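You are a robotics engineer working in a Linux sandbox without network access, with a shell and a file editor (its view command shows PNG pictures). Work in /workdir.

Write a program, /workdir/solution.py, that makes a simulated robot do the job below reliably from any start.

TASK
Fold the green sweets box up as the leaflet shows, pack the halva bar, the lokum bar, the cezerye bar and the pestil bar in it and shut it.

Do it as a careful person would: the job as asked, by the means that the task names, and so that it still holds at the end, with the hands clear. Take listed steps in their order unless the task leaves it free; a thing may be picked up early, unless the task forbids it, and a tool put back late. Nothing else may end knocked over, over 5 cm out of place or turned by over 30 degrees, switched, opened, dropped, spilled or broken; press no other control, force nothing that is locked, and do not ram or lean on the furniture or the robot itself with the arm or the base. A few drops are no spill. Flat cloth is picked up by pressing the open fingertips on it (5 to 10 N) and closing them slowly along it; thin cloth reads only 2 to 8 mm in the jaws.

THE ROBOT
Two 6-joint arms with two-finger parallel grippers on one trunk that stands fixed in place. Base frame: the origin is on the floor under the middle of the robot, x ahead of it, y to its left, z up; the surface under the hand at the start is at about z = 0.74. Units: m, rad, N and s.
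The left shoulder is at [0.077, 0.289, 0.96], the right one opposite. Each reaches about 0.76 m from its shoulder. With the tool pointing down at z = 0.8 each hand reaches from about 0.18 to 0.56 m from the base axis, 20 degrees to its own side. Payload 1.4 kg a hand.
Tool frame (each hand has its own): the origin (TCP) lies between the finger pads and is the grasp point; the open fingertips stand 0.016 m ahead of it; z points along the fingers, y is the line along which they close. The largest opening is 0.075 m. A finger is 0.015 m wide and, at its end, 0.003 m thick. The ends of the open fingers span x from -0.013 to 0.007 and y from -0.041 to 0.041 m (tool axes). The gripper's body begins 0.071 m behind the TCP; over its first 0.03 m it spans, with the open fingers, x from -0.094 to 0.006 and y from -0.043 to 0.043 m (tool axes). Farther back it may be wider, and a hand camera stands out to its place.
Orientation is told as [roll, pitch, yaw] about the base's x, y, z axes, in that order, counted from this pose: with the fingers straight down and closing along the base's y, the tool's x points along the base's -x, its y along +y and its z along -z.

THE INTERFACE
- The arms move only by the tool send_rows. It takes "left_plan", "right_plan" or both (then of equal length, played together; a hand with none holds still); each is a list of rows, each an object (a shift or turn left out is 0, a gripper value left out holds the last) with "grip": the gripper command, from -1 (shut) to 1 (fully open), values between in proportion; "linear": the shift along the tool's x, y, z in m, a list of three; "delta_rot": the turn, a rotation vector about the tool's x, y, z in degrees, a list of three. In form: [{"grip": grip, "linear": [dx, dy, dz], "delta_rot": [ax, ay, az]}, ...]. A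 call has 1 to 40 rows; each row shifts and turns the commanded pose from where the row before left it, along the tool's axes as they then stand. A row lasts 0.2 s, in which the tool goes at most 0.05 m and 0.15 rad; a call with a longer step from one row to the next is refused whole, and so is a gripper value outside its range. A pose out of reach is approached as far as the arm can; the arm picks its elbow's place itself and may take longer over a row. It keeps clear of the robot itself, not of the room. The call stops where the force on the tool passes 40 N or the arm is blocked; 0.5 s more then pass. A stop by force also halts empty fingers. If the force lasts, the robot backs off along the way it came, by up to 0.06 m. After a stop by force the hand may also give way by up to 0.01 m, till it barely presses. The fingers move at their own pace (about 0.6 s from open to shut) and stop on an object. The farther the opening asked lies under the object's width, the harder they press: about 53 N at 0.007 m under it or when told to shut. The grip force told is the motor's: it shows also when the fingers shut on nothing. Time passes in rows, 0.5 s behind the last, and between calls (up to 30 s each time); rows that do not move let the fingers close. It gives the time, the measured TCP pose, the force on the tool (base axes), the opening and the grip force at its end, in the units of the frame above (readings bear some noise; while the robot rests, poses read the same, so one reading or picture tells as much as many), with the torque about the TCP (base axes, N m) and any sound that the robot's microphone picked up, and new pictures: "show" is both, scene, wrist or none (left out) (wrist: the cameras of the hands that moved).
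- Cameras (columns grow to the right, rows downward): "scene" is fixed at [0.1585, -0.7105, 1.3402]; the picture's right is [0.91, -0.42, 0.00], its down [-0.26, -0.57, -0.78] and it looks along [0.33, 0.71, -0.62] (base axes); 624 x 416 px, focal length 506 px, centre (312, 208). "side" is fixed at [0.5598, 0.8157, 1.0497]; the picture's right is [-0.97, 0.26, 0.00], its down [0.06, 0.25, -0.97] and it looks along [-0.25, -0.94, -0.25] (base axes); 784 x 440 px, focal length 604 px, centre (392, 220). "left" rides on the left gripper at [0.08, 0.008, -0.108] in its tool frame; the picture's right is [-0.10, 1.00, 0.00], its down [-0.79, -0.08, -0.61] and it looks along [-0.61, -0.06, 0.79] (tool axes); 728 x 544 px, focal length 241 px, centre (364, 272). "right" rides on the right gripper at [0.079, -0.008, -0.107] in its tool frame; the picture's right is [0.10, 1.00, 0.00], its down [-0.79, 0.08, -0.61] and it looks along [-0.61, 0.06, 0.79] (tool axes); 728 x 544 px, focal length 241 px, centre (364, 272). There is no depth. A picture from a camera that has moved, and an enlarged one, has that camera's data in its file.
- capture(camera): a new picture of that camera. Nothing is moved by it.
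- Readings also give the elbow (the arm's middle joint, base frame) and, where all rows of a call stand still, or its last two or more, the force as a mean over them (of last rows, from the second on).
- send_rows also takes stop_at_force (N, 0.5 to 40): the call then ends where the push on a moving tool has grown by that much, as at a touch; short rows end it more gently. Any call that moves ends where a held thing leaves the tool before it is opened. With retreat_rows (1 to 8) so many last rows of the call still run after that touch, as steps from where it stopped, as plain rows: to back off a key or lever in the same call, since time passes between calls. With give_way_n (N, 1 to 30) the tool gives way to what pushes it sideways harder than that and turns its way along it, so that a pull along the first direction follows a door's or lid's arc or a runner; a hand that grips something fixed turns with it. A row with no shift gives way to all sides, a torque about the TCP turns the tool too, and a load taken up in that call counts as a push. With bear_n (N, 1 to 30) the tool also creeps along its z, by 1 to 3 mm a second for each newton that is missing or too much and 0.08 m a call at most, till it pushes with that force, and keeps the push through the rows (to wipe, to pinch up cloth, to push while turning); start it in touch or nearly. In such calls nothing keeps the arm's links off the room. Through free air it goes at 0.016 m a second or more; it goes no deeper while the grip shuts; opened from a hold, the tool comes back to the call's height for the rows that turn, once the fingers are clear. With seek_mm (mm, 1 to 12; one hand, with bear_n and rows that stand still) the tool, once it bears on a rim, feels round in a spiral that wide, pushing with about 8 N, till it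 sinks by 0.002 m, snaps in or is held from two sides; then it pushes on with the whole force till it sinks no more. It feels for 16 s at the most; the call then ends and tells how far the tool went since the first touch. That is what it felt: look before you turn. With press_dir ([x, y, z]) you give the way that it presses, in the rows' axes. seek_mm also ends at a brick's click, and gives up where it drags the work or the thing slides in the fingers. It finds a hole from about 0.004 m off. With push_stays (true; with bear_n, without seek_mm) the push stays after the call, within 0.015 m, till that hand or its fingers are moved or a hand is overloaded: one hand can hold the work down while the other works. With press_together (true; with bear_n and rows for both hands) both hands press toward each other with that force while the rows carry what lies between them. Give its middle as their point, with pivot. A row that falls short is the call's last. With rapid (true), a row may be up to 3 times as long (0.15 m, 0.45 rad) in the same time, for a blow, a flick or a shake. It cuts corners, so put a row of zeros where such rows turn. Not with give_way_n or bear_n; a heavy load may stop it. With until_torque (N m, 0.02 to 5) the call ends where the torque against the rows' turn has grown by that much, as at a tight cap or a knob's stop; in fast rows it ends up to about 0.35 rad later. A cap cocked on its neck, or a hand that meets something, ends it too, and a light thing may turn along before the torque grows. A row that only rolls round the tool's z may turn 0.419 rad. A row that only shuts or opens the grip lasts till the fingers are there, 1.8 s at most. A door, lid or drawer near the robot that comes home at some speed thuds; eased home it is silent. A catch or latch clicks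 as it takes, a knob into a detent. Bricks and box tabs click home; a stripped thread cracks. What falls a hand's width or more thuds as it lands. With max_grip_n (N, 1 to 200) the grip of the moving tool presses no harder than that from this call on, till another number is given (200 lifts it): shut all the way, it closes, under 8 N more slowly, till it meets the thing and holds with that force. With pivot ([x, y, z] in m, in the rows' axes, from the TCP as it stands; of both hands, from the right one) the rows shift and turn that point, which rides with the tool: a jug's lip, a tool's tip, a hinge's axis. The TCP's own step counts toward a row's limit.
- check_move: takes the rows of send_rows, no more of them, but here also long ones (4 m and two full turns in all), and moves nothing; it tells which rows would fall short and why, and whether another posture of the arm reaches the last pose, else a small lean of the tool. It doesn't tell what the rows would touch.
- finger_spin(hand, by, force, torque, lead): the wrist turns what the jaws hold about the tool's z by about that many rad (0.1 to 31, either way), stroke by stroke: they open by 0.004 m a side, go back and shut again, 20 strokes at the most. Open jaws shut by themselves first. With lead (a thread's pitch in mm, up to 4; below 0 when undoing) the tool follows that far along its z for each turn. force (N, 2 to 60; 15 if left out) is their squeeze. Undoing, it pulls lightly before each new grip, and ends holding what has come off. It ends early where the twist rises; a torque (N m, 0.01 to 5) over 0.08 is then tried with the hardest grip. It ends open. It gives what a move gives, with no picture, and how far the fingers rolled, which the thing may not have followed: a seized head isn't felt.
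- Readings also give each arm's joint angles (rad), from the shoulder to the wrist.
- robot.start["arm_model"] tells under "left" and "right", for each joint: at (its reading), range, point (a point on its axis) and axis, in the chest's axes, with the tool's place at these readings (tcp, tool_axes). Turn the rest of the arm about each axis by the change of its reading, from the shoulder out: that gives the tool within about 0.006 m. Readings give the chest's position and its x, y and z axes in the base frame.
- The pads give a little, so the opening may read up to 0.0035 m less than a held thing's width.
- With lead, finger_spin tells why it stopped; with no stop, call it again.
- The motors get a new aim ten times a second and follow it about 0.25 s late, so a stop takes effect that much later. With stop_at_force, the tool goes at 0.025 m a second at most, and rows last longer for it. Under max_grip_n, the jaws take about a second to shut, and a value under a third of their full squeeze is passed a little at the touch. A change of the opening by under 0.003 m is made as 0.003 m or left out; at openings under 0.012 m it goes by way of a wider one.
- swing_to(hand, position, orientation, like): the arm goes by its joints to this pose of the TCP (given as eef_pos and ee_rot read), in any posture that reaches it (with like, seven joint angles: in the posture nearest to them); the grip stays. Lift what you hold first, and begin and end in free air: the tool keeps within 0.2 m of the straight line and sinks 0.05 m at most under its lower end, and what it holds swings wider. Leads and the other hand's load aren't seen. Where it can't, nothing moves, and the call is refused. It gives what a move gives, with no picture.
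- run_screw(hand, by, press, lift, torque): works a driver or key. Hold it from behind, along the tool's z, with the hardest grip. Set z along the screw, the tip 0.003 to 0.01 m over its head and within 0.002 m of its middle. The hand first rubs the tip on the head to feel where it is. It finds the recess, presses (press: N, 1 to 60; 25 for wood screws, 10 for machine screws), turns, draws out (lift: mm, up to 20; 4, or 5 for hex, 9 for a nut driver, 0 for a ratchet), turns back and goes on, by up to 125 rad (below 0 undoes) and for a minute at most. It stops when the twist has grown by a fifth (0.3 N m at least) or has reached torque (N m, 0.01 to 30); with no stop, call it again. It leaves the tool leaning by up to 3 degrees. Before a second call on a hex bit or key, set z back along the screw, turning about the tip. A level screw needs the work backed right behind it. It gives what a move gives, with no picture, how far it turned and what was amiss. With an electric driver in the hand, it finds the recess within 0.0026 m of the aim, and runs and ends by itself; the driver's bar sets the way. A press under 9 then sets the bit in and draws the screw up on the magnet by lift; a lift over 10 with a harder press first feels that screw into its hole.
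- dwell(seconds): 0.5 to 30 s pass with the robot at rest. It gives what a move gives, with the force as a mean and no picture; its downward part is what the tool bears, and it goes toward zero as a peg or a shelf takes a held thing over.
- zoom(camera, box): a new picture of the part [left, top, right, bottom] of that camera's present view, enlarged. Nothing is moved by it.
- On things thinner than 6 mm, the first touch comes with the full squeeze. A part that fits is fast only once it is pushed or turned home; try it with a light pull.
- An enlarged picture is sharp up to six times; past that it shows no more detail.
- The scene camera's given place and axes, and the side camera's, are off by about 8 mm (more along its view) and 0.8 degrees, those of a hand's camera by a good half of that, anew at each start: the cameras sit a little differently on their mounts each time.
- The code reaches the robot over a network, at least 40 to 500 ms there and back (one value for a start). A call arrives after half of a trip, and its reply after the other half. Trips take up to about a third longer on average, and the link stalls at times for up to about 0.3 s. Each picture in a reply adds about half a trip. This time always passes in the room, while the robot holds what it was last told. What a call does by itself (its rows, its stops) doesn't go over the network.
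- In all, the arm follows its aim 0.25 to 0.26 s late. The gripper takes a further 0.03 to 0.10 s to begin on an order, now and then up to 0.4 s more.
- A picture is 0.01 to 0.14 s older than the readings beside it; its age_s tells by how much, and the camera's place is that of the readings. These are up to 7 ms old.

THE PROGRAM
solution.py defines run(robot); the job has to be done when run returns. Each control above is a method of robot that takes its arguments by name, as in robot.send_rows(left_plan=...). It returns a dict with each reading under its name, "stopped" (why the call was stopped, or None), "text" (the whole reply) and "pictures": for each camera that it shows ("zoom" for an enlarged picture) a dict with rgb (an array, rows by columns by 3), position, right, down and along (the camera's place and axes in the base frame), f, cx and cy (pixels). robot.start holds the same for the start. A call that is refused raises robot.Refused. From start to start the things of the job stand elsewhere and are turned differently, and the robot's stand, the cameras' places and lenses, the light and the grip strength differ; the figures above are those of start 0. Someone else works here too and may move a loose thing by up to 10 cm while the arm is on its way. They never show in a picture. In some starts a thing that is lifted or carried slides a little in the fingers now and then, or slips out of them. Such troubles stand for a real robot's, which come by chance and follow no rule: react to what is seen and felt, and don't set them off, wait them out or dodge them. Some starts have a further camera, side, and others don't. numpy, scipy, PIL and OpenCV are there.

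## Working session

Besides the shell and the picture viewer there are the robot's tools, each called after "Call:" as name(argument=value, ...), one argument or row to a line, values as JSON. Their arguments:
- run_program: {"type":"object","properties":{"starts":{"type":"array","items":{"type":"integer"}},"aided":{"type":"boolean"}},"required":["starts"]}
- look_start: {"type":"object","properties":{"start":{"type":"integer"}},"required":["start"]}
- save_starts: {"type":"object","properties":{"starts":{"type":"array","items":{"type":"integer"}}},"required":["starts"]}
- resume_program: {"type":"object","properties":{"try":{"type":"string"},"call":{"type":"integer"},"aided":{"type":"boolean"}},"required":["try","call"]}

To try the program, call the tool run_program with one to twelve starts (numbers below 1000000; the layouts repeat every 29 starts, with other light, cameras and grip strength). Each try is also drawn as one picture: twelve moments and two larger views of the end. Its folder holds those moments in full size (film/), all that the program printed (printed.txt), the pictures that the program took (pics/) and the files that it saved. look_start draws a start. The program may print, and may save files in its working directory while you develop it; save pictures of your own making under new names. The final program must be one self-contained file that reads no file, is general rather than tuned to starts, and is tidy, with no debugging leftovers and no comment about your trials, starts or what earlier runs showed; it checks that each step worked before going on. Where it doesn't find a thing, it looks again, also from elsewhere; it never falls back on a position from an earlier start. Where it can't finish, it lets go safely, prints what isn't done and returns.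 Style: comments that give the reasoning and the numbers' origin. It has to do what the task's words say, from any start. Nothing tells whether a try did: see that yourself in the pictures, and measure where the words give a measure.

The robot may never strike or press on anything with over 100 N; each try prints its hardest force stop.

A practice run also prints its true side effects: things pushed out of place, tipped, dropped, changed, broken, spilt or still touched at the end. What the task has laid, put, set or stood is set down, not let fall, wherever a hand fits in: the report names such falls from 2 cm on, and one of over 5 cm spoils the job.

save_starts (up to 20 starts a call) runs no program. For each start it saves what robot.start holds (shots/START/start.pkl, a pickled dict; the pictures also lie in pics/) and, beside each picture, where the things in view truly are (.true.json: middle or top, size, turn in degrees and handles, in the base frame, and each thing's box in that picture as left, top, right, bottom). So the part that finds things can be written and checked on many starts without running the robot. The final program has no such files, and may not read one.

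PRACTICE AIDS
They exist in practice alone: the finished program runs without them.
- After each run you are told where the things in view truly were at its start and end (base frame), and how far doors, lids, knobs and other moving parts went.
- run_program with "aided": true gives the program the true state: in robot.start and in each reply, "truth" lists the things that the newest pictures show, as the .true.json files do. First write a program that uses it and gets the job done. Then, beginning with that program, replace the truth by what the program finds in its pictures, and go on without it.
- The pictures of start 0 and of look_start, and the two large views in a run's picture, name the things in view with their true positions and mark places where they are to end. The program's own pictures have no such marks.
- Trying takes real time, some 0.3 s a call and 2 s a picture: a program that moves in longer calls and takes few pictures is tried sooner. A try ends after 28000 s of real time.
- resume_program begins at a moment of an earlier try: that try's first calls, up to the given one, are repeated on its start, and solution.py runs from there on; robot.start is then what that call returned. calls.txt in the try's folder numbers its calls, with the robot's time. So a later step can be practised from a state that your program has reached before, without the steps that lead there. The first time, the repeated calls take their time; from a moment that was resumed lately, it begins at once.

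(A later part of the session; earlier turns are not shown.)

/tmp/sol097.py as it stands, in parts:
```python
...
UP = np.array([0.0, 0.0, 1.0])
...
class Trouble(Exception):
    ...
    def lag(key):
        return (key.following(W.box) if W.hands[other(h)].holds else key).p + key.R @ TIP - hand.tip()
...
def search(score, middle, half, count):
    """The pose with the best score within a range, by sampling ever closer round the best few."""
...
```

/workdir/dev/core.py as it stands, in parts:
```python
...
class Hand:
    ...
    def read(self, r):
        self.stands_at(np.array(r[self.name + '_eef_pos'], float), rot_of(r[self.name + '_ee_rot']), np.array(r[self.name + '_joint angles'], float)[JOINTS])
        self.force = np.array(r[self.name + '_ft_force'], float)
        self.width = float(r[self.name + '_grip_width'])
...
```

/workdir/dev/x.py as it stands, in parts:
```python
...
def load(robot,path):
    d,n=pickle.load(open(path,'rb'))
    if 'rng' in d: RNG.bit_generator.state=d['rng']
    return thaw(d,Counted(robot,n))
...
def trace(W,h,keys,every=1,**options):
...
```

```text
truly, at the end (base frame, m): green sweets box middle [0.355, -0.081, 0.741], turned -9.0 degrees; green sweets box inside top [0.355, -0.079, 0.743], turned -9.0 degrees; green sweets box wall top middle [0.345, -0.144, 0.787], turned to 90.5 degrees (shut 90.0, open 0.0); green sweets box front wall middle [0.344, -0.147, 0.764], turned to 89.3 degrees (shut 90.0, open 0.0); green sweets box inner wall middle [0.345, -0.14, 0.764], turned to 88.6 degrees (shut 90.0, open 0.0); green sweets box lid flap middle [0.346, -0.136, 0.767], turned to 86.1 degrees (shut 90.0, open 0.0); green sweets box right front ear middle [0.412, -0.155, 0.764], turned to 89.6 degrees (shut 90.0,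 open 0.0); green sweets box lid middle [0.356, -0.074, 0.786], turned to 93.5 degrees (shut 90.0, open 0.0); green sweets box left lid wing middle [0.265, -0.061, 0.769], turned to 89.6 degrees (shut 90.0, open 0.0); green sweets box left side middle [0.26, -0.065, 0.764], turned to 89.5 degrees (shut 90.0, open 0.0); green sweets box right lid wing middle [0.445, -0.092, 0.769], turned to 94.5 degrees (shut 90.0, open 0.0); green sweets box right side middle [0.45, -0.097, 0.764], turned to 89.6 degrees (shut 90.0, open 0.0); green sweets box back wall middle [0.366, -0.014, 0.764], turned to 87.3 degrees (shut 90.0, open 0.0); green sweets box left back ear middle [0.295, -0.007, 0.764], turned to 89.4 degrees (shut 90.0, open 0.0); leaflet middle [0.675, -0.118, 0.873], turned -93.0 degrees
truly, parts that move: green sweets box lid turns from 90 (shut) to 0 (open) degrees: -0 at the start, -0.1 to 93.8 on the way, 93.5 at the end; green sweets box back wall turns from 90 (shut) to 0 (open) degrees: -0 at the start, -1.2 to 90.6 on the way, 87.3 at the end; green sweets box right lid wing turns from 90 (shut) to 0 (open) degrees: 0 at the start, 0 to 168.5 on the way, 94.5 at the end; green sweets box lid flap turns from 90 (shut) to 0 (open) degrees: 0 at the start, 0 to 134.2 on the way, 86.1 at the end; green sweets box right back ear turns from 90 (shut) to 0 (open) degrees: 0 at the start, -42.9 to 161.7 on the way, 91.5 at the end; green sweets box left lid wing turns from 90 (shut) to 0 (open) degrees: 0 at the start, 0 to 162.6 on the way, 89.6 at the end; green sweets box left back ear turns from 90 (shut) to 0 (open) degrees: 0 at the start, -20 to 159.3 on the way, 89.4 at the end; green sweets box inner wall turns from 90 (shut) to 0 (open) degrees: 0 at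 the start, -0.2 to 109 on the way, 88.6 at the end
{'side+ edge': 1, 'side+': 2, 'side- edge': 1, 'side-': 3, 'fear+': 2, 'fear-': 1, 'bear+': 2, 'bear-': 1, 'side+ upright': 1, 'side- upright': 1, 'inner edge': 2, 'front': 1, 'curl': 1, 'roll': 3, 'flap edge': 1, 'flap': 2, 'wing+ edge': 1, 'wing+': 2, 'wing- edge': 1, 'wing-': 2, 'halva': 2, 'lokum': 1, 'cezerye': 1, 'pestil': 1, 'lift': 1, 'raise': 1, 'shut': 1}

start 101: the program ran to its end; ended at 1771 s after 1130 calls; force stops 0; side effects: none; picture: runs/100_start101/film.png
truly, at the start (base frame, m): green sweets box middle [0.413, -0.053, 0.741], turned -14.0 degrees; halva bar middle [0.384, 0.423, 0.749], turned -171.0 degrees; green sweets box inside top [0.414, -0.052, 0.743], turned -14.0 degrees; lokum bar middle [0.324, 0.331, 0.749], turned 84.0 degrees; cezerye bar middle [0.503, -0.273, 0.749], turned 87.0 degrees; pestil bar middle [0.329, -0.303, 0.749], turned 100.0 degrees; green sweets box left front ear middle [0.276, -0.113, 0.741], turned to -0.0 degrees (shut 90.0, open 0.0); green sweets box wall top middle [0.385, -0.165, 0.741], turned to -0.0 degrees (shut 90.0, open 0.0); green sweets box front wall middle [0.392, -0.14, 0.741], turned to -0.0 degrees (shut 90.0, open 0.0); green sweets box inner wall middle [0.379, -0.19, 0.741], turned to 0.0 degrees (shut 90.0, open 0.0); green sweets box left side middle [0.298, -0.024, 0.741], turned to 0.0 degrees (shut 90.0, open 0.0); green sweets box left back ear middle [0.32, 0.062, 0.741], turned to 0.0 degrees (shut 90.0, open 0.0); green sweets box left lid wing middle [0.351, 0.144, 0.741], turned to 0.0 degrees (shut 90.0, open 0.0); green sweets box right front ear middle [0.507, -0.171, 0.741], turned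 to -0.0 degrees (shut 90.0, open 0.0); green sweets box back wall middle [0.435, 0.033, 0.741], turned to -0.0 degrees (shut 90.0, open 0.0); green sweets box right side middle [0.529, -0.082, 0.741], turned to 0.0 degrees (shut 90.0, open 0.0)
truly, at the end (base frame, m): green sweets box middle [0.408, -0.048, 0.741], turned 5.0 degrees; green sweets box inside top [0.407, -0.046, 0.743], turned 5.0 degrees; cezerye bar middle [0.387, -0.042, 0.752], turned 94.0 degrees; green sweets box wall top middle [0.413, -0.111, 0.787], turned to 88.5 degrees (shut 90.0, open 0.0); green sweets box front wall middle [0.413, -0.114, 0.764], turned to 89.3 degrees (shut 90.0, open 0.0); green sweets box inner wall middle [0.413, -0.107, 0.765], turned to 90.6 degrees (shut 90.0, open 0.0); green sweets box lid flap middle [0.412, -0.103, 0.767], turned to 86.3 degrees (shut 90.0, open 0.0); green sweets box left side middle [0.311, -0.056, 0.764], turned to 89.4 degrees (shut 90.0, open 0.0); green sweets box left lid wing middle [0.316, -0.051, 0.769], turned to 90.2 degrees (shut 90.0, open 0.0); green sweets box right front ear middle [0.481, -0.105, 0.764], turned to 89.6 degrees (shut 90.0, open 0.0); green sweets box lid middle [0.407, -0.041, 0.786], turned to 93.3 degrees (shut 90.0, open 0.0); green sweets box left back ear middle [0.331, 0.01, 0.764], turned to 89.3 degrees (shut 90.0, open 0.0); green sweets box back wall middle [0.402, 0.02, 0.764], turned to 87.2 degrees (shut 90.0, open 0.0); green sweets box right side middle [0.504, -0.04, 0.764], turned to 89.2 degrees (shut 90.0, open 0.0); green sweets box right back ear middle [0.473, 0.021, 0.764], turned to 89.4 degrees (shut 90.0, open 0.0)
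truly, parts that move: green sweets box left front ear turns from 90 (shut) to 0 (open) degrees: -0 at the start, -11.5 to 154.4 on the way, 89.6 at the end; green sweets box wall top turns from 90 (shut) to 0 (open) degrees: -0 at the start, -0 to 90.8 on the way, 88.5 at the end; green sweets box front wall turns from 90 (shut) to 0 (open) degrees: -0 at the start, -0.1 to 90.7 on the way, 89.3 at the end; green sweets box inner wall turns from 90 (shut) to 0 (open) degrees: 0 at the start, 0 to 126.5 on the way, 90.6 at the end; green sweets box left side turns from 90 (shut) to 0 (open) degrees: 0 at the start, 0 to 136.4 on the way, 89.4 at the end; green sweets box left back ear turns from 90 (shut) to 0 (open) degrees: 0 at the start, -11.4 to 161 on the way, 89.3 at the end; green sweets box left lid wing turns from 90 (shut) to 0 (open) degrees: 0 at the start, 0 to 161.5 on the way, 90.2 at the end; green sweets box right front ear turns from 90 (shut) to 0 (open) degrees: -0 at the start, -60.3 to 159.7 on the way, 89.6 at the end
{'side- edge': 1, 'side+ edge': 1, 'side-': 2, 'side+': 1, 'fear+': 1, 'fear-': 1, 'bear+': 1, 'bear-': 1, 'side+ upright': 1, 'side- upright': 1, 'inner edge': 1, 'front': 1, 'roll': 1, 'flap edge': 1, 'flap': 2, 'wing+ edge': 2, 'wing+': 1, 'wing- edge': 1, 'wing-': 2, 'halva': 1, 'lokum': 1, 'cezerye': 1, 'pestil': 1, 'lift': 1, 'raise': 1, 'shut': 1}

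start 104: the program ran to its end; ended at 1957 s after 1208 calls; force stops 0; side effects: none; picture: runs/100_start104/film.png
truly, at the start (base frame, m): green sweets box middle [0.371, 0.039, 0.741], turned 6.0 degrees; halva bar middle [0.431, 0.532, 0.749], turned -130.0 degrees; green sweets box inside top [0.371, 0.041, 0.743], turned 6.0 degrees; lokum bar middle [0.4, 0.405, 0.749], turned 119.0 degrees; cezerye bar middle [0.315, -0.347, 0.749], turned 55.0 degrees; pestil bar middle [0.201, -0.226, 0.749], turned 33.0 degrees; green sweets box left front ear middle [0.263, -0.065, 0.741], turned to -0.0 degrees (shut 90.0, open 0.0); green sweets box left side middle [0.253, 0.027, 0.741], turned to 0.0 degrees (shut 90.0, open 0.0); green sweets box front wall middle [0.381, -0.05, 0.741], turned to -0.0 degrees (shut 90.0, open 0.0); green sweets box wall top middle [0.383, -0.076, 0.741], turned to -0.0 degrees (shut 90.0, open 0.0); green sweets box inner wall middle [0.386, -0.101, 0.741], turned to 0.0 degrees (shut 90.0, open 0.0); green sweets box left back ear middle [0.244, 0.115, 0.741], turned to 0.0 degrees (shut 90.0, open 0.0); green sweets box left lid wing middle [0.245, 0.203, 0.741], turned to 0.0 degrees (shut 90.0, open 0.0); green sweets box lid middle [0.353, 0.211, 0.741], turned to -0.0 degrees (shut 90.0, open 0.0); green sweets box back wall middle [0.362, 0.128, 0.741], turned to -0.0 degrees (shut 90.0, open 0.0); green sweets box lid flap middle [0.345, 0.29, 0.741], turned to 0.0 degrees (shut 90.0, open 0.0)
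truly, at the end (base frame, m): green sweets box middle [0.422, -0.079, 0.741], turned -1.0 degrees; green sweets box inside top [0.422, -0.077, 0.743], turned -1.0 degrees; pestil bar middle [0.362, -0.071, 0.752], turned -91.0 degrees; green sweets box left front ear middle [0.353, -0.141, 0.764], turned to 89.6 degrees (shut 90.0, open 0.0); green sweets box wall top middle [0.421, -0.142, 0.787], turned to 90.6 degrees (shut 90.0, open 0.0); green sweets box front wall middle [0.421, -0.145, 0.764], turned to 89.3 degrees (shut 90.0, open 0.0); green sweets box lid flap middle [0.421, -0.134, 0.772], turned to 87.8 degrees (shut 90.0, open 0.0); green sweets box inner wall middle [0.421, -0.138, 0.764], turned to 88.5 degrees (shut 90.0, open 0.0); green sweets box left lid wing middle [0.33, -0.073, 0.771], turned to 89.9 degrees (shut 90.0, open 0.0); green sweets box left side middle [0.325, -0.077, 0.764], turned to 89.6 degrees (shut 90.0, open 0.0); green sweets box lid middle [0.422, -0.071, 0.788], turned to 91.4 degrees (shut 90.0, open 0.0); green sweets box right front ear middle [0.489, -0.143, 0.764], turned to 89.6 degrees (shut 90.0, open 0.0); green sweets box left back ear middle [0.351, -0.014, 0.764], turned to 89.3 degrees (shut 90.0, open 0.0); green sweets box right lid wing middle [0.514, -0.076, 0.771], turned to 89.1 degrees (shut 90.0, open 0.0); green sweets box right side middle [0.518, -0.08, 0.764], turned to 89.4 degrees (shut 90.0, open 0.0); green sweets box back wall middle [0.423, -0.011, 0.764], turned to 87.0 degrees (shut 90.0, open 0.0)
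truly, parts that move: green sweets box left front ear turns from 90 (shut) to 0 (open) degrees: -0 at the start, -21.3 to 155 on the way, 89.6 at the end; green sweets box left side turns from 90 (shut) to 0 (open) degrees: 0 at the start, 0 to 142.2 on the way, 89.6 at the end; green sweets box front wall turns from 90 (shut) to 0 (open) degrees: -0 at the start, -0.1 to 90.6 on the way, 89.3 at the end; green sweets box wall top turns from 90 (shut) to 0 (open) degrees: -0 at the start, -0 to 92.8 on the way, 90.6 at the end; green sweets box inner wall turns from 90 (shut) to 0 (open) degrees: 0 at the start, 0 to 123.8 on the way, 88.5 at the end; green sweets box left back ear turns from 90 (shut) to 0 (open) degrees: 0 at the start, -21.3 to 162.3 on the way, 89.3 at the end; green sweets box left lid wing turns from 90 (shut) to 0 (open) degrees: 0 at the start, 0 to 166.5 on the way, 89.9 at the end; green sweets box lid turns from 90 (shut) to 0 (open) degrees: -0 at the start, -0.1 to 91.4 on the way, 91.4 at the end
{'side- edge': 2, 'side+ edge': 1, 'side+': 1, 'side-': 2, 'fear+': 1, 'fear-': 1, 'bear+': 1, 'bear-': 1, 'side+ upright': 1, 'side- upright': 1, 'inner edge': 1, 'front': 1, 'curl': 1, 'roll': 1, 'flap edge': 1, 'flap': 1, 'wing+ edge': 1, 'wing+': 1, 'wing- edge': 1, 'wing-': 1, 'halva': 1, 'lokum': 1, 'cezerye': 1, 'pestil': 2, 'lift': 1, 'raise': 1, 'shut': 1}

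start 106: the program ran to its end; ended at 2922 s after 1466 calls; force stops 0; side effects: none; picture: runs/100_start106/film.png
truly, at the start (base frame, m): green sweets box middle [0.434, -0.166, 0.741], turned 13.0 degrees; halva bar middle [0.344, 0.216, 0.749], turned -124.0 degrees; green sweets box inside top [0.434, -0.165, 0.743], turned 13.0 degrees; lokum bar middle [0.306, 0.319, 0.749], turned -19.0 degrees; cezerye bar middle [0.463, -0.431, 0.749], turned 146.0 degrees; pestil bar middle [0.662, -0.386, 0.749], turned 99.0 degrees; green sweets box left side middle [0.318, -0.193, 0.741], turned to 0.0 degrees (shut 90.0, open 0.0); green sweets box left lid wing middle [0.289, -0.019, 0.741], turned to 0.0 degrees (shut 90.0, open 0.0); green sweets box left front ear middle [0.339, -0.283, 0.741], turned to -0.0 degrees (shut 90.0, open 0.0); green sweets box left back ear middle [0.298, -0.107, 0.741], turned to 0.0 degrees (shut 90.0, open 0.0); green sweets box lid flap middle [0.377, 0.08, 0.741], turned to 0.0 degrees (shut 90.0, open 0.0); green sweets box front wall middle [0.454, -0.253, 0.741], turned to -0.0 degrees (shut 90.0, open 0.0); green sweets box lid middle [0.395, 0.002, 0.741], turned to -0.0 degrees (shut 90.0, open 0.0); green sweets box wall top middle [0.46, -0.279, 0.741], turned to -0.0 degrees (shut 90.0, open 0.0); green sweets box back wall middle [0.414, -0.079, 0.741], turned to -0.0 degrees (shut 90.0, open 0.0); green sweets box inner wall middle [0.466, -0.303, 0.741], turned to 0.0 degrees (shut 90.0, open 0.0)
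truly, at the end (base frame, m): green sweets box middle [0.406, -0.217, 0.741], turned -27.0 degrees; halva bar middle [0.421, -0.236, 0.759], turned -111.0 degrees; green sweets box inside top [0.407, -0.215, 0.743], turned -27.0 degrees; lokum bar middle [0.396, -0.202, 0.752], turned -117.0 degrees; cezerye bar middle [0.462, -0.241, 0.752], turned -119.0 degrees; pestil bar middle [0.356, -0.185, 0.752], turned -118.0 degrees; green sweets box wall top middle [0.377, -0.273, 0.787], turned to 89.4 degrees (shut 90.0, open 0.0); green sweets box front wall middle [0.376, -0.276, 0.764], turned to 89.3 degrees (shut 90.0, open 0.0); green sweets box inner wall middle [0.379, -0.27, 0.764], turned to 89.7 degrees (shut 90.0, open 0.0); green sweets box left side middle [0.32, -0.173, 0.764], turned to 89.1 degrees (shut 90.0, open 0.0); green sweets box right front ear middle [0.438, -0.305, 0.764], turned to 89.6 degrees (shut 90.0, open 0.0); green sweets box left lid wing middle [0.368, -0.081, 0.841], turned to 75.6 degrees (shut 90.0, open 0.0); green sweets box left back ear middle [0.372, -0.128, 0.764], turned to 89.4 degrees (shut 90.0, open 0.0); green sweets box right side middle [0.492, -0.261, 0.764], turned to 89.5 degrees (shut 90.0, open 0.0); green sweets box lid flap middle [0.463, -0.107, 0.902], turned to 70.9 degrees (shut 90.0, open 0.0); green sweets box lid middle [0.46, -0.113, 0.833], turned to 21.9 degrees (shut 90.0, open 0.0)
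truly, parts that move: green sweets box left side turns from 90 (shut) to 0 (open) degrees: 0 at the start, 0 to 135.9 on the way, 89.1 at the end; green sweets box left lid wing turns from 90 (shut) to 0 (open) degrees: 0 at the start, 0 to 160.2 on the way, 75.6 at the end; green sweets box left front ear turns from 90 (shut) to 0 (open) degrees: -0 at the start, -9.2 to 156.5 on the way, 89.6 at the end; green sweets box left back ear turns from 90 (shut) to 0 (open) degrees: 0 at the start, -9.2 to 155.2 on the way, 89.4 at the end; green sweets box lid flap turns from 90 (shut) to 0 (open) degrees: 0 at the start, 0 to 127.9 on the way, 70.9 at the end; green sweets box front wall turns from 90 (shut) to 0 (open) degrees: -0 at the start, -0.1 to 91.1 on the way, 89.3 at the end; green sweets box lid turns from 90 (shut) to 0 (open) degrees: -0 at the start, -0.2 to 42.9 on the way, 21.9 at the end; green sweets box wall top turns from 90 (shut) to 0 (open) degrees: -0 at the start, -0 to 91.9 on the way, 89.4 at the end
{'side- edge': 1, 'side-': 3, 'side+ edge': 1, 'side+': 2, 'fear+': 1, 'fear-': 1, 'bear+': 2, 'bear-': 1, 'side+ upright': 1, 'side- upright': 1, 'inner edge': 1, 'front': 1, 'roll': 1, 'flap edge': 1, 'flap': 2, 'wing+ edge': 1, 'wing+': 1, 'wing- edge': 2, 'wing-': 2, 'halva': 1, 'lokum': 1, 'cezerye': 1, 'pestil': 2, 'lift': 1, 'raise': 1, 'shut': 8}

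start 107: the program ran to its end; ended at 2904 s after 1812 calls; force stops 1, the hardest at 40 N; side effects: none; picture: runs/100_start107/film.png
truly, at the start (base frame, m): green sweets box middle [0.354, -0.071, 0.741], turned 0.0 degrees; halva bar middle [0.273, 0.258, 0.749], turned -1.0 degrees; green sweets box inside top [0.354, -0.069, 0.743], turned 0.0 degrees; lokum bar middle [0.446, 0.293, 0.749], turned 77.0 degrees; cezerye bar middle [0.25, -0.302, 0.749], turned -4.0 degrees; pestil bar middle [0.401, -0.289, 0.749], turned -174.0 degrees; green sweets box front wall middle [0.354, -0.16, 0.741], turned to -0.0 degrees (shut 90.0, open 0.0); green sweets box wall top middle [0.354, -0.186, 0.741], turned to -0.0 degrees (shut 90.0, open 0.0); green sweets box inner wall middle [0.354, -0.212, 0.741], turned to 0.0 degrees (shut 90.0, open 0.0); green sweets box right front ear middle [0.473, -0.163, 0.741], turned to -0.0 degrees (shut 90.0, open 0.0); green sweets box left front ear middle [0.235, -0.163, 0.741], turned to -0.0 degrees (shut 90.0, open 0.0); green sweets box right side middle [0.473, -0.071, 0.741], turned to 0.0 degrees (shut 90.0, open 0.0); green sweets box left side middle [0.235, -0.071, 0.741], turned to 0.0 degrees (shut 90.0, open 0.0); green sweets box lid middle [0.354, 0.102, 0.741], turned to -0.0 degrees (shut 90.0, open 0.0); green sweets box left lid wing middle [0.245, 0.105, 0.741], turned to 0.0 degrees (shut 90.0, open 0.0); green sweets box lid flap middle [0.354, 0.182, 0.741], turned to 0.0 degrees (shut 90.0, open 0.0)
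truly, at the end (base frame, m): green sweets box middle [0.421, -0.019, 0.741], turned -9.0 degrees; halva bar middle [0.356, -0.023, 0.752], turned -100.0 degrees; green sweets box inside top [0.421, -0.018, 0.743], turned -9.0 degrees; lokum bar middle [0.437, -0.026, 0.752], turned -101.0 degrees; cezerye bar middle [0.402, -0.013, 0.752], turned 80.0 degrees; pestil bar middle [0.48, -0.044, 0.752], turned -99.0 degrees; green sweets box left lid wing middle [0.339, 0.056, 0.834], turned to 87.4 degrees (shut 90.0, open 0.0); green sweets box wall top middle [0.411, -0.082, 0.787], turned to 84.5 degrees (shut 90.0, open 0.0); green sweets box front wall middle [0.41, -0.085, 0.764], turned to 89.4 degrees (shut 90.0, open 0.0); green sweets box inner wall middle [0.411, -0.078, 0.765], turned to 94.5 degrees (shut 90.0, open 0.0); green sweets box lid middle [0.434, 0.058, 0.836], turned to 53.7 degrees (shut 90.0, open 0.0); green sweets box left back ear middle [0.361, 0.056, 0.764], turned to 88.1 degrees (shut 90.0, open 0.0); green sweets box lid flap middle [0.429, 0.026, 0.904], turned to 46.4 degrees (shut 90.0, open 0.0); green sweets box right front ear middle [0.478, -0.093, 0.765], turned to 89.6 degrees (shut 90.0, open 0.0); green sweets box back wall middle [0.434, 0.06, 0.759], turned to 51.7 degrees (shut 90.0, open 0.0); green sweets box left side middle [0.325, -0.004, 0.764], turned to 89.0 degrees (shut 90.0, open 0.0)
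truly, parts that move: green sweets box front wall turns from 90 (shut) to 0 (open) degrees: -0 at the start, -0.1 to 90.7 on the way, 89.4 at the end; green sweets box wall top turns from 90 (shut) to 0 (open) degrees: -0 at the start, -0 to 91.8 on the way, 84.5 at the end; green sweets box inner wall turns from 90 (shut) to 0 (open) degrees: 0 at the start, 0 to 126.4 on the way, 94.5 at the end; green sweets box right front ear turns from 90 (shut) to 0 (open) degrees: -0 at the start, -21.8 to 157.9 on the way, 89.6 at the end; green sweets box left front ear turns from 90 (shut) to 0 (open) degrees: -0 at the start, -28 to 155.2 on the way, 89.6 at the end; green sweets box right side turns from 90 (shut) to 0 (open) degrees: 0 at the start, 0 to 139.3 on the way, 89 at the end; green sweets box left side turns from 90 (shut) to 0 (open) degrees: 0 at the start, 0 to 144 on the way, 89 at the end; green sweets box lid turns from 90 (shut) to 0 (open) degrees: -0 at the start, -0.5 to 89.3 on the way, 53.7 at the end
{'side+ edge': 1, 'side+': 1, 'side- edge': 1, 'side-': 2, 'fear+': 1, 'fear-': 1, 'bear+': 1, 'bear-': 1, 'side+ upright': 1, 'side- upright': 1, 'inner edge': 1, 'front': 1, 'roll': 1, 'flap edge': 2, 'flap': 1, 'wing+ edge': 1, 'wing+': 1, 'wing- edge': 1, 'wing-': 2, 'halva': 1, 'lokum': 1, 'cezerye': 1, 'pestil': 1, 'lift': 1, 'raise': 3, 'shut': 6, 'reopen': 8}
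```

```bash
cd /workdir; cat > dev/sum.py <<'E'
import sys,glob,re
for d in sorted(glob.glob(f'/workdir/runs/{sys.argv[1]}_start*'),key=lambda d:int(d.split('start')[1])):
    L=open(d+'/log.txt').read(); P=open(d+'/printed.txt').read().strip().split('\n')[-1]
    try: T={k:v for k,v in eval(P).items() if v>1}
    except Exception: T=P
    print(d.split('/')[-1],'SAB' if 'SABOTAGE' in L else '','DONE' if 'DONE' in L else re.findall('GIVE UP.*|Traceback',L),T,re.findall(r'STEP end call (\d+) t (\d+) real (\d+)',L),re.findall(r'PEEK \d+(.*)',L)[-1:])
E
python3 dev/sum.py 100
```

```text
100_start61 SAB DONE {'side-': 2, 'flap edge': 2, 'halva': 2, 'lokum': 2, 'cezerye': 2, 'shut': 2} [('1313', '2019', '3450')] [' front 89 top 90 inner 89 back 87 lid 94 flap 86 side+ 89 wing+ 88 side- 90 wing- 90 0']
100_start62 SAB ['GIVE UP the step "reopen" has failed again and again'] {'side-': 2, 'flap edge': 2, 'flap': 2, 'raise': 4, 'shut': 5, 'reopen': 8} [('1808', '2896', '4979')] [' front 89 top 88 inner 91 lid 49 flap 44 side+ 90 wing+ 88 side- 90 wing- 88 0']
100_start66  ['GIVE UP the step "lokum" has failed again and again'] {'side+': 2, 'side-': 2, 'bear+': 2, 'inner edge': 2, 'flap edge': 3, 'wing+ edge': 2, 'wing+': 2, 'wing- edge': 2, 'wing-': 2, 'lokum': 8} [('1375', '2087', '3442')] [' top 89 inner 90 back 0 lid 0 flap 73 wing+ 91 side- 90 wing- 93 0']
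100_start87  DONE {'side-': 2, 'wing+': 2, 'wing-': 2} [('1223', '1866', '3009')] [' front 89 top 90 inner 89 back 87 lid 93 flap 86 side+ 89 wing+ 90 side- 90 wing- 90 0']
100_start89 SAB ['GIVE UP real time'] {'flap edge': 2, 'wing+ edge': 3, 'wing+': 2, 'wing-': 3, 'halva': 4, 'lokum': 2, 'raise': 7, 'shut': 4, 'reopen': 2} [('1966', '3366', '5548')] [' front 89 top 83 inner 96 flap 59 wing+ 85 side- 89 wing- 85 0']
100_start94  DONE {'side-': 2, 'side+': 3, 'fear+': 2, 'flap edge': 3, 'flap': 2, 'wing-': 2, 'lokum': 2, 'lift': 6} [('1409', '2194', '3706')] [' front 89 top 86 inner 93 back 87 lid 87 flap 90 side+ 90 wing+ 90 side- 89 wing- 91 0']
100_start96  DONE {'side- edge': 2, 'side-': 2, 'side+': 2, 'fear+': 2, 'bear+': 2, 'roll': 6, 'flap edge': 2, 'wing- edge': 2, 'wing-': 4} [('1750', '3186', '5064')] [' front 89 top 90 inner 89 back 87 lid 94 flap 86 side+ 90 wing+ 89 side- 90 wing- 89 0']
100_start97  DONE {'side+': 2, 'side-': 3, 'fear+': 2, 'bear+': 2, 'inner edge': 2, 'roll': 3, 'flap': 2, 'wing+': 2, 'wing-': 2, 'halva': 2} [('1570', '2498', '4153')] [' front 89 top 90 inner 89 back 87 lid 94 flap 86 side+ 90 wing+ 94 side- 90 wing- 90 0']
100_start101  DONE {'side-': 2, 'flap': 2, 'wing+ edge': 2, 'wing-': 2} [('1128', '1771', '2934')] [' front 89 top 88 inner 91 back 87 lid 93 flap 86 side+ 89 side- 89 wing- 90 0']
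100_start104  DONE {'side- edge': 2, 'side-': 2, 'pestil': 2} [('1206', '1956', '3172')] [' front 89 top 91 inner 88 back 87 lid 91 flap 88 side+ 89 wing+ 89 side- 90 wing- 90 0']
100_start106  ['GIVE UP the step "shut" has failed again and again'] {'side-': 3, 'side+': 2, 'bear+': 2, 'flap': 2, 'wing- edge': 2, 'wing-': 2, 'pestil': 2, 'shut': 8} [('1464', '2921', '4576')] [' front 89 top 89 inner 90 lid 22 flap 71 side+ 90 side- 89 wing- 76 0']
100_start107 SAB ['GIVE UP the step "reopen" has failed again and again'] {'side-': 2, 'flap edge': 2, 'wing-': 2, 'raise': 3, 'shut': 6, 'reopen': 8} [('1810', '2904', '4920')] [' front 89 top 84 inner 94 back 52 lid 54 flap 46 side- 89 wing- 87 0']
```

```bash
cd /workdir; for s in 62 89 107 106 94; do python3 dev/st.py 100_start$s ' (lift|raise|shut|reopen|end)' | sed -e 's/front 89 top [0-9]* inner [0-9]* //g; s/side[+-] [0-9]* *//g' | cut -c1-260 | head -13; done
```

```text
== 100_start62
1025 lift #1: l1.01 > back 20 flap 67 lid 4
1059 raise #1: l0.86 > back 49 lid 19
1095 shut #1: l0.92 <TUCK 1.11 162> <MISS 1.1> <tucked lag [-1,-1,-0] [ 0.1 -0.2 -1.2]> <PEEK 1142 back 91 lid 76 flap 70 wing- 89 0> <PEEK 1162 back 91 lid 85 flap 38 wing- 89 0> <TROUBLE the flap is outside> > back 54 flap 52 lid 48
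1174 shut #2: l1.01 <TUCK 1.01 180> <MISS 0.7> <tucked lag [1,-1,-8] [ -0.1 -5.6 -12.7]> <PEEK 1224 back 85 lid 78 flap 77 wing+ 90 wing- 89 0> <PEEK 1241 back 91 lid 86 flap 24 wing- 89 0> <TROUBLE the flap is outside> > flap 46
1254 reopen #1: N-9 <TROUBLE out of reach> > 
1260 reopen #2: N-9 <TROUBLE out of reach> > 
1266 reopen #3: N-9 <TROUBLE out of reach> >  !bear- 82/88
1272 reopen #4: N-9 <TROUBLE out of reach> >  !bear- 81/88
1278 shut #3: l0.97 <TUCK 1.01 180> <MISS 0.6> <tucked lag [-2,8,8] [ 2.9 -4.1 -10.3]> <PEEK 1329 back 91 lid 86 flap 26 wing- 88 0> MOVED <PEEK 1348 back 91 lid 87 flap 20 wing- 88 0> <TROUBLE the flap is outside> > bear- 0 flap 41 !bear- 0/88
1361 reopen #5: N-9 <TROUBLE out of reach> > bear- 81 !bear- 81/88
1367 reopen #6: S l1.09 S l1.09 S l1.09 l0.11 > back 13 bear- 88 flap 62 lid 27 !top 91/83 inner 89/96
1458 raise #2: l0.92 > back 32 flap 70 !top 91/83 inner 89/96 lid 28/38 flap 70/62
== 100_start89
1229 lift #1: l0.98 > back 21 lid 4
1263 raise #1: l0.81 > back 37 lid 31
1309 shut #1: l0.94 <TUCK 1.11 65> <MISS 3.2> <tucked lag [0,3,4] [-0.7 -1.7 -4. ]> <PEEK 1372 back 91 lid 78 flap 68 wing+ 93 wing- 90 0> <PEEK 1391 front 89 top 87 back 91 lid 82 flap 52 wing+ 93 wing- 90 0> <TROUBLE the flap is outside> > back 53 bear+ 88 f
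1404 shut #2: l1.01 <TUCK 1.01 180> <MISS 7> <tucked lag [-0,1,-4] [-0.1 -5.5 -9.5]> <PEEK 1462 back 91 lid 67 flap 92 wing- 90 0> <PEEK 1478 front 89 top 87 back 88 lid 91 flap 5 wing+ 91 wing- 90 0> <TROUBLE the flap is outside> > flap 16
1491 reopen #1: l0.9 > back 17 flap 56 lid 28
1528 raise #2: l0.92 > back 12 lid 32
1563 raise #3: l0.92 > lid 40
1601 shut #3: l0.72 <TUCK 1.01 180> <MISS 1.2> <tucked lag [-2,-0,1] [ 0. -2.3 -3.3]> <PEEK 1663 back 86 lid 84 flap 41 wing+ 87 0> MOVED <PEEK 1683 front 89 top 87 back 91 lid 84 flap 41 wing+ 87 wing- 87 0> <TROUBLE the flap is outside> > back 56 flap 47 win
1696 reopen #2: S r0.98 l0.67 > back 18 bear- 89 flap 61 lid 25
1753 raise #4: l0.6 > lid 35
1793 raise #5: l0.58 > lid 29
1833 raise #6: S r1.15 l0.9 >  !top 90/83 inner 89/96
== 100_start107
976 lift #1: S r1.2 l0.82 > back 20
1030 raise #1: l0.85 > back 49 lid 19
1068 shut #1: l0.94 <TUCK 1.09 135> <MISS 1.5> <tucked lag [1,0,-2] [-0.1 -1. -1.7]> <PEEK 1118 back 91 lid 74 flap 66 wing- 90 0> <PEEK 1136 back 91 lid 85 flap 38 wing+ 91 wing-> <TROUBLE the flap is outside> > back 53 flap 50 lid 50
1148 shut #2: l1.0 <TUCK 1.01 180> <MISS 1.1> <tucked lag [3,-1,-6] [ 2.8 -8.5 -11.5]> <PEEK 1201 back 86 lid 77 flap 82 wing+ 90 wing- 89 0> MOVED <PEEK 1221 back 90 lid 85 flap 36 wing+ 90 wing- 89 0> <TROUBLE the flap is outside> > 
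1234 shut #3: l0.98 <TUCK 1.01 180> <MISS 1> <tucked lag [1,1,-6] [ 2.1 -5.1 -12.1]> <PEEK 1291 back 85 lid 78 flap 76 wing+ 89 wing- 88 0> <PEEK 1307 back 91 lid 87 flap 18 wing+ 89 wing-> <TROUBLE the flap is outside> > flap 37
1320 reopen #1: S r1.07 N-9 <TROUBLE out of reach> > wing+ 87
1345 reopen #2: l0.13 > back 18 flap 60 lid 29
1383 raise #2: l0.97 > back 28 lid 39 wing+ 84
1423 shut #4: l0.82 <TUCK 1.01 180> <MISS 1.6> <tucked lag [2,-1,-4] [ 1.8 -9. -9.6]> <PEEK 1482 back 87 lid 77 flap 78 wing+ 87 wing- 87 0> <PEEK 1499 back 90 lid 85 flap 36 wing+ 87 wing-> <TROUBLE the flap is outside> > back 53 bear+ 80 flap 43 lid 49 wing+
1512 reopen #3: S r1.11 l0.04 > back 15 bear+ 90 flap 64 lid 27
1568 raise #3: l0.83 > back 26 lid 37 !top 91/85
1607 shut #5: l0.64 <TUCK 1.01 180> <MISS 2.4> <tucked lag [0,7,9] [ 1.4 -6.8 -10.1]> <PEEK 1663 back 91 lid 86 flap 29 wing- 87 0> <PEEK 1679 back 87 lid 88 flap 32 wing+ 87 wing- 87 0> <TROUBLE the flap is outside> > back 53 flap 47 lid 53 wing+ 87
== 100_start106
1146 lift #1: S r1.21 S r1.21 S r1.21 l0.42 <out of reach left [ 0.347 -0.04 0.868] -0.03> <out of reach left [ 0.345 -0.046 0.869] -0.206> > back 36 wing- 75
1233 raise #1: l0.91 > back 52 lid 15
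1269 shut #1: l0.91 <TUCK 1.01 180> <MISS 2.2> <tucked lag [-1,5,-19] [ -1.2 -5.1 -12.9]> <PEEK 1336 back 91 lid 43 flap 70 wing+ 96 wing- 75 0> MOVED <PEEK 1352 back 91 lid 43 flap 69 wing+ 96 wing- 75 0> <out of reach left [ 0.422 -0.164 0.903] -0.025> <out 
1361 shut #2: l1.01 <TROUBLE no clear way> <out of reach left [ 0.422 -0.166 0.911] -0.086> <out of reach left [ 0.422 -0.166 0.918] -0.134> <out of reach left [ 0.422 -0.166 0.923] -0.197> <out of reach left [ 0.422 -0.163 0.93 ] -0.254> <out of reach left [ 
1375 shut #3: l0.88 <TROUBLE no clear way> <out of reach left [ 0.416 -0.131 0.99 ] -0.307> <out of reach left [ 0.415 -0.13 0.996] -0.294> <out of reach left [ 0.415 -0.13 1.003] -0.294> <out of reach left [ 0.414 -0.129 1.009] -0.35> <out of reach left [ 0.4
1391 shut #4: l0.64 <TROUBLE no clear way> <out of reach left [ 0.386 -0.082 1.113] -0.332> <out of reach left [ 0.387 -0.082 1.119] -0.318> <out of reach left [ 0.388 -0.082 1.125] -0.312> <out of reach left [ 0.389 -0.082 1.132] -0.316> <out of reach left [ 
1406 shut #5: l0.61 <TROUBLE no clear way> <out of reach left [ 0.367 -0.039 1.201] -0.35> <out of reach left [ 0.37 -0.04 1.207] -0.35> <out of reach left [ 0.373 -0.041 1.214] -0.327> <out of reach left [ 0.374 -0.042 1.219] -0.35> <out of reach left [ 0.373
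1421 shut #6: S r1.15 <TROUBLE no way back> <out of reach left [0.339 0.007 1.274] -0.35> <out of reach left [0.338 0.008 1.28 ] -0.35> <out of reach left [0.337 0.009 1.286] -0.35> <out of reach left [0.336 0.01 1.292] -0.35> <out of reach left [0.336 0.01 1.
1436 shut #7: S r1.15 <TROUBLE no way back> <out of reach left [0.303 0.055 1.333] -0.35> <out of reach left [0.304 0.056 1.337] -0.326> <out of reach left [0.304 0.056 1.343] -0.35> <out of reach left [0.304 0.056 1.349] -0.493> <out of reach left [0.301 0.06
1449 shut #8: S r1.15 <TROUBLE no way back> <out of reach left [0.28 0.096 1.36 ] -0.35> <out of reach left [0.282 0.097 1.366] -0.319> <out of reach left [0.282 0.097 1.372] -0.35> <out of reach left [0.282 0.097 1.378] -0.502> <out of reach left [0.281 0.1 1
1464 end: <PEEK 1466 lid 22 flap 71 wing- 76 0> > 
== 100_start94
1181 lift #1: N-9 <TROUBLE out of reach> > 
1187 lift #2: N-9 <TROUBLE out of reach> > 
1193 lift #3: N-9 <TROUBLE out of reach> > 
1199 lift #4: S r1.15 r0.09 <TROUBLE no way for the holding hand> > 
1225 lift #5: r0.05 <TROUBLE no way for the holding hand> > 
1232 lift #6: S r1.2 r0.37 RESYNC > back 22 lid 4 wing+ 84 !wing+ 84/90
1287 raise #1: l0.89 MOVED > back 51 lid 16 !wing+ 84/90
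1333 shut #1: l0.94 <TUCK 1.01 180> <MISS 3.1> <tucked lag [0,1,-1] [-1. -4.1 -3.6]> <PEEK 1380 back 91 lid 72 flap 128 wing+ 90 wing- 91 0> <PEEK 1398 back 90 lid 89 flap 91 wing+ 90 wing-> <DONE> > back 84 flap 88 lid 91 wing+ 80 !wing+ 80/90
1409 end: <PEEK 1411 back 87 lid 87 flap 90 wing+ 90 wing-> > 
```

```bash
cd /workdir; python3 dev/st.py 100_start66 ' (halva|lokum)' | cut -c1-330;  python3 dev/st.py 100_start89,100_start106 ' (halva|lokum|pestil|cez)' | cut -c1-250
```

```text
== 100_start66
1128 halva #1: l1.01 <PACK halva 60 left 0 0 0 0.068> <near [-6,-4,0] 1 0.88> <grip 32 6.7> <grip 32 5.6> <laid [[59,39],[61,-46]]> > 
1163 lokum #1: l1.08 <PACK lokum 20 left -8 0 0 0.068> <near [18,18,0] -6 0.93> <TROUBLE the lokum bar has moved> > 
1173 lokum #2: <bar lokum [327,392] 0.82> <laid [[-197,259],[-117,289]]> l1.16 <PACK lokum 20 left -8 0 0 0.068> <near [-2,2,0] 0 0.95> <grip 32 6.8> STOP <TROUBLE the lokum bar is not in the jaws> > 
1203 lokum #3: <bar lokum [338,403] 0.4> <bar lokum [341,407] 0.4> <bar lokum [340,405] 0.41> <bar lokum [337,408] 0.4> <TROUBLE the lokum bar was not found> > 
1233 lokum #4: <bar lokum [338,403] 0.4> <bar lokum [342,407] 0.38> <bar lokum [345,398] 0.41> <bar lokum [335,409] 0.4> <TROUBLE the lokum bar was not found> > 
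1261 lokum #5: <bar lokum [336,402] 0.4> <bar lokum [341,407] 0.4> <bar lokum [341,406] 0.41> <bar lokum [335,409] 0.4> <TROUBLE the lokum bar was not found> > 
1289 lokum #6: <bar lokum [339,403] 0.4> <bar lokum [342,407] 0.4> <bar lokum [341,406] 0.4> <bar lokum [338,408] 0.4> <TROUBLE the lokum bar was not found> > 
1317 lokum #7: <bar lokum [339,404] 0.4> <bar lokum [342,407] 0.38> <bar lokum [346,398] 0.4> <bar lokum [337,408] 0.41> <TROUBLE the lokum bar was not found> > 
1345 lokum #8: <bar lokum [339,404] 0.4> <bar lokum [342,407] 0.38> <bar lokum [341,406] 0.41> <bar lokum [338,408] 0.4> <TROUBLE the lokum bar was not found> <GIVE UP the step "lokum" has failed again and again> > 
== 100_start89
942 halva #1: S r1.21 l-0.01 <PACK halva 20 left 0 0 -14 0.068> <near [-14,10,0] 1 0.9> SHORT <grip 0 24.2> <TROUBLE the halva bar is not in the jaws> RESYNC > 
995 halva #2: <bar halva [192,258] 0.45> <laid [[-209,232],[-183,313]]> N-9 r1.2 <TROUBLE the halva bar is out of reach> > 
1023 halva #3: N-9 <PACK halva None left 32 -18 0 0.068> SHORT <near [-2,1,0] 0 0.91> <grip 32.1 6> RESYNC <grip 32.1 5.4> <laid [[-228,187],[-194,265]]> > 
1064 halva #4: l0.87 <PACK halva 60 left 0 0 0 0.068> <near [2,1,0] 0 0.86> <grip 31.9 6.5> RESYNC <grip 31.9 6.7> <laid [[62,-38],[61,47]]> > 
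1105 lokum #1: l1.12 <PACK lokum 20 left -24 0 0 0.068> RESYNC <near [-12,23,0] -5 0.97> <TROUBLE the lokum bar has moved> > 
1115 lokum #2: <bar lokum [509,283] 0.69> <laid [[-38,331],[11,400]]> l1.12 <PACK lokum 20 left -24 0 0 0.068> RESYNC <near [-6,2,0] -1 0.96> <grip 31.9 6.2> RESYNC <grip 31.9 6.3> <laid [[17,-41],[18,43]]> > 
1155 cezerye #1: r1.15 <PACK cezerye -20 right 8 0 0 0.068> <near [4,9,0] 4 0.71> <grip 31.8 6.7> <grip 31.8 6.6> <laid [[-19,-43],[-19,42]]> > 
1192 pestil #1: r1.04 <PACK pestil -60 right 0 0 0 0.068> <near [8,10,0] 2 0.85> <grip 31.9 5.7> <grip 31.9 5.8> <laid [[-58,-32],[-59,53]]> > 
== 100_start106
949 halva #1: r1.02 <PACK halva 20 right -32 0 0 0.068> <near [-0,12,0] 1 0.73> <grip 32.1 6> <grip 31.9 5.4> <laid [[18,-29],[21,56]]> > 
989 lokum #1: l0.58 <PACK lokum -20 left -32 -18 0 0.068> <near [-0,4,0] 1 0.96> <grip 32.3 8.3> <grip 32.2 7.3> <laid [[-21,45],[-19,-40]]> > 
1030 cezerye #1: r1.04 <PACK cezerye 60 right 0 0 0 0.068> <near [-2,-1,0] 2 0.82> <grip 32.1 5.8> <grip 32.1 5.2> <laid [[61,-29],[61,56]]> > 
1066 pestil #1: r-0.4 <PACK pestil None right -40 35 0 0.068> <near [-1,-1,0] 0 0.83> <grip 32.1 5.6> <grip 32.1 5> <laid [[135,-270],[189,-204]]> > 
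1104 pestil #2: r0.53 <PACK pestil -60 right -8 0 -14 0.068> <near [-1,-3,0] -1 0.85> <grip 34.6 6.6> <grip 34.4 5.5> <laid [[-58,-33],[-60,52]]> >  !wing- 86/92
```

```bash
cd /workdir; cat > dev/tk.py <<'E'
import pickle,numpy as np,re,sys
d,k=sys.argv[1],sys.argv[2]; f=open(f'/workdir/runs/{d}/trace.pkl','rb'); R=[]
while True:
    try: R.append(pickle.load(f))
    except EOFError: break
TIP=np.array([0,0,0.016]); L=open(f'/workdir/runs/{d}/log.txt').read()
m=re.search(rf'STEP shut #{k}.*?READY (\w+).*?tucked lag.*?PEEK (\d+)',L,re.S); h,n=m[1],int(m[2]); g='left' if h=='right' else 'right'
def s(v): return ','.join(str(int(round(x))) for x in v)
last=None
for r in R:
    if n-int(sys.argv[3])<=r['n']<=n+int(sys.argv[4]):
        bp,bR=r['box']; T=r['true']; o=[]
        for a in h,g:
            H=r['hands'][a]; p,Q=H['pose']; pa,Qa=H['aim']; o+=[s(((p+Q@TIP-bp)@bR*1000)[1:]),'lag',s(((pa+Qa@TIP-p-Q@TIP)@bR*1000)[1:]),'P',s((H['push'][:3]@bR)[1:]),'|']
        t=' '.join(f'{T[2][c]:.0f}' if c in T[2] else '?' for c in('back','lid','flap'))+' dy '+s(((bp-T[0])@bR*1000)[1:2]) if T else ''
        if t!=last: print(r['n'],*o,t)
        last=t
E
python3 dev/tk.py 100_start62 2 28 0; echo; python3 dev/tk.py 100_start94 1 26 20; grep -c caught runs/100_start*/log.txt; python3 dev/st.py 100_start61 ' (shut|end)' | sed -e 's/front 89 top [0-9]* inner [0-9]* //g; s/side[+-] [0-9]* *//g' | cut -c1-260
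```

```text
1197 18,77 lag 1,-2 P 0,0 | -82,109 lag 2,0 P 0,0 | 83 68 56 dy -11
1198 16,72 lag 0,-1 P 0,0 | -82,109 lag 2,0 P 0,0 | 84 71 56 dy -11
1201 16,72 lag 0,-1 P 0,0 | -66,78 lag 2,2 P 1,-1 | 84 72 67 dy -11
1203 16,72 lag 1,0 P -1,-1 | -61,74 lag 2,2 P 2,-1 | 84 72 80 dy -11
1205 14,72 lag 2,0 P -2,-2 | -54,73 lag 0,0 P 3,-1 | 84 72 94 dy -12
1206 14,72 lag 2,0 P -3,-3 | -53,73 lag -1,-1 P 3,-1 | 84 72 95 dy -12
1207 15,72 lag 1,0 P -3,-3 | -44,77 lag -4,-5 P 4,0 | 85 75 88 dy -23
1208 14,72 lag 2,0 P -4,-3 | -43,77 lag -5,-6 P 4,0 | 85 75 86 dy -24
1209 14,72 lag 2,0 P -4,-3 | -42,73 lag -7,-9 P 4,0 | 85 76 83 dy -26
1210 12,69 lag 3,-1 P -3,-3 | -42,72 lag -7,-8 P 4,0 | 85 78 80 dy -26
1216 12,68 lag 0,-6 P -3,-6 | -40,71 lag -10,-19 P 4,1 | 85 78 79 dy -26
1220 12,68 lag -2,-14 P -4,-8 | -39,71 lag -11,-23 P 4,1 | 85 78 78 dy -26
1222 12,68 lag -2,-13 P -6,-13 | -39,71 lag -11,-23 P 4,1 | 85 78 77 dy -26

1357 23,78 lag -3,1 P 0,0 | -78,97 lag 1,1 P 0,0 | 91 56 66 dy 5
1358 20,77 lag -2,-3 P 0,0 | -78,97 lag 1,1 P 0,0 | 91 58 66 dy 7
1361 19,76 lag -2,-2 P 0,0 | -69,83 lag 1,1 P 0,0 | 91 58 83 dy 7
1363 19,76 lag -1,-2 P 0,0 | -61,77 lag 0,0 P 1,-1 | 90 59 99 dy 7
1364 19,75 lag -1,-1 P -2,-1 | -61,76 lag -1,0 P 1,-1 | 90 60 100 dy 7
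1365 18,75 lag -1,-1 P -2,-1 | -55,74 lag -2,1 P 2,-1 | 90 60 110 dy 7
1366 18,74 lag 0,0 P -3,-2 | -55,73 lag -2,1 P 2,-1 | 90 61 110 dy 7
1367 18,74 lag 0,0 P -3,-2 | -51,71 lag -2,1 P 3,0 | 90 61 119 dy 7
1368 17,74 lag 0,0 P -4,-2 | -50,71 lag -2,1 P 3,0 | 91 61 120 dy 7
1369 17,74 lag 0,0 P -4,-2 | -46,71 lag -2,0 P 3,0 | 90 61 128 dy 7
1371 16,75 lag 1,-1 P -4,-3 | -46,67 lag -3,-3 P 3,0 | 90 62 127 dy 7
1372 15,73 lag 0,-3 P -4,-3 | -46,66 lag -3,-2 P 3,0 | 91 62 128 dy 7
1373 14,71 lag 1,-1 P -4,-3 | -47,61 lag -3,-3 P 3,1 | 91 65 128 dy 7
1374 14,70 lag 1,-2 P -4,-3 | -47,59 lag -3,-2 P 3,1 | 91 66 128 dy 7
1375 13,68 lag 2,0 P -4,-3 | -48,55 lag -3,-3 P 3,1 | 91 68 128 dy 7
1376 12,67 lag 1,-1 P -4,-3 | -48,54 lag -2,-2 P 3,1 | 91 70 128 dy 7
1377 12,66 lag 1,0 P -4,-3 | -49,50 lag -2,-2 P 3,1 | 91 71 128 dy 7
1378 12,65 lag 1,-1 P -4,-4 | -49,50 lag -2,-2 P 3,1 | 91 72 128 dy 7
1384 12,64 lag 0,-3 P -1,-2 | -55,50 lag 1,0 P 2,0 | 91 73 118 dy 7
1385 12,63 lag 0,-2 P -1,-2 | -61,52 lag 2,0 P 0,0 | 90 74 106 dy 7
1386 11,60 lag 0,-2 P -2,-3 | -62,52 lag 3,-1 P 0,0 | 90 78 104 dy 7
1387 11,58 lag 0,0 P -2,-3 | -68,57 lag 2,-1 P 0,0 | 90 81 96 dy 7
1388 10,53 lag 1,3 P -2,-3 | -69,57 lag 2,-1 P 0,0 | 90 88 92 dy 7
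1399 14,52 lag 1,0 P 0,-1 | -106,83 lag 0,0 P 0,0 | 90 89 91 dy 2
1400 13,66 lag 2,-1 P 0,0 | -106,83 lag 0,0 P 0,0 | 87 87 90 dy 2
runs/100_start101/log.txt:0
runs/100_start104/log.txt:0
runs/100_start106/log.txt:1
runs/100_start107/log.txt:5
runs/100_start61/log.txt:0
runs/100_start62/log.txt:4
runs/100_start66/log.txt:0
runs/100_start87/log.txt:0
runs/100_start89/log.txt:2
runs/100_start94/log.txt:0
runs/100_start96/log.txt:0
runs/100_start97/log.txt:0
== 100_start61
1153 shut #1: l0.93 <TUCK 1.08 66> <MISS 1> <tucked lag [1,0,-2] [-0.5 -0.8 -1.2]> <PEEK 1207 back 91 lid 75 flap 73 wing- 90 0> <PEEK 1227 back 91 lid 84 flap 42 wing+ 89 wing-> <TROUBLE the flap is outside> > back 53 flap 60 lid 49
1239 shut #2: l1.01 <TUCK 1.01 180> <MISS 1.1> <tucked lag [1,0,-0] [ 0.7 -2.5 -2.8]> <PEEK 1286 back 86 lid 82 flap 116 wing- 90 0> <PEEK 1302 back 87 lid 94 flap 86 wing+ 88 wing-> <DONE> > back 86 flap 91 lid 93
1313 end: <PEEK 1315 back 87 lid 94 flap 86 wing+ 88 wing-> > 
```

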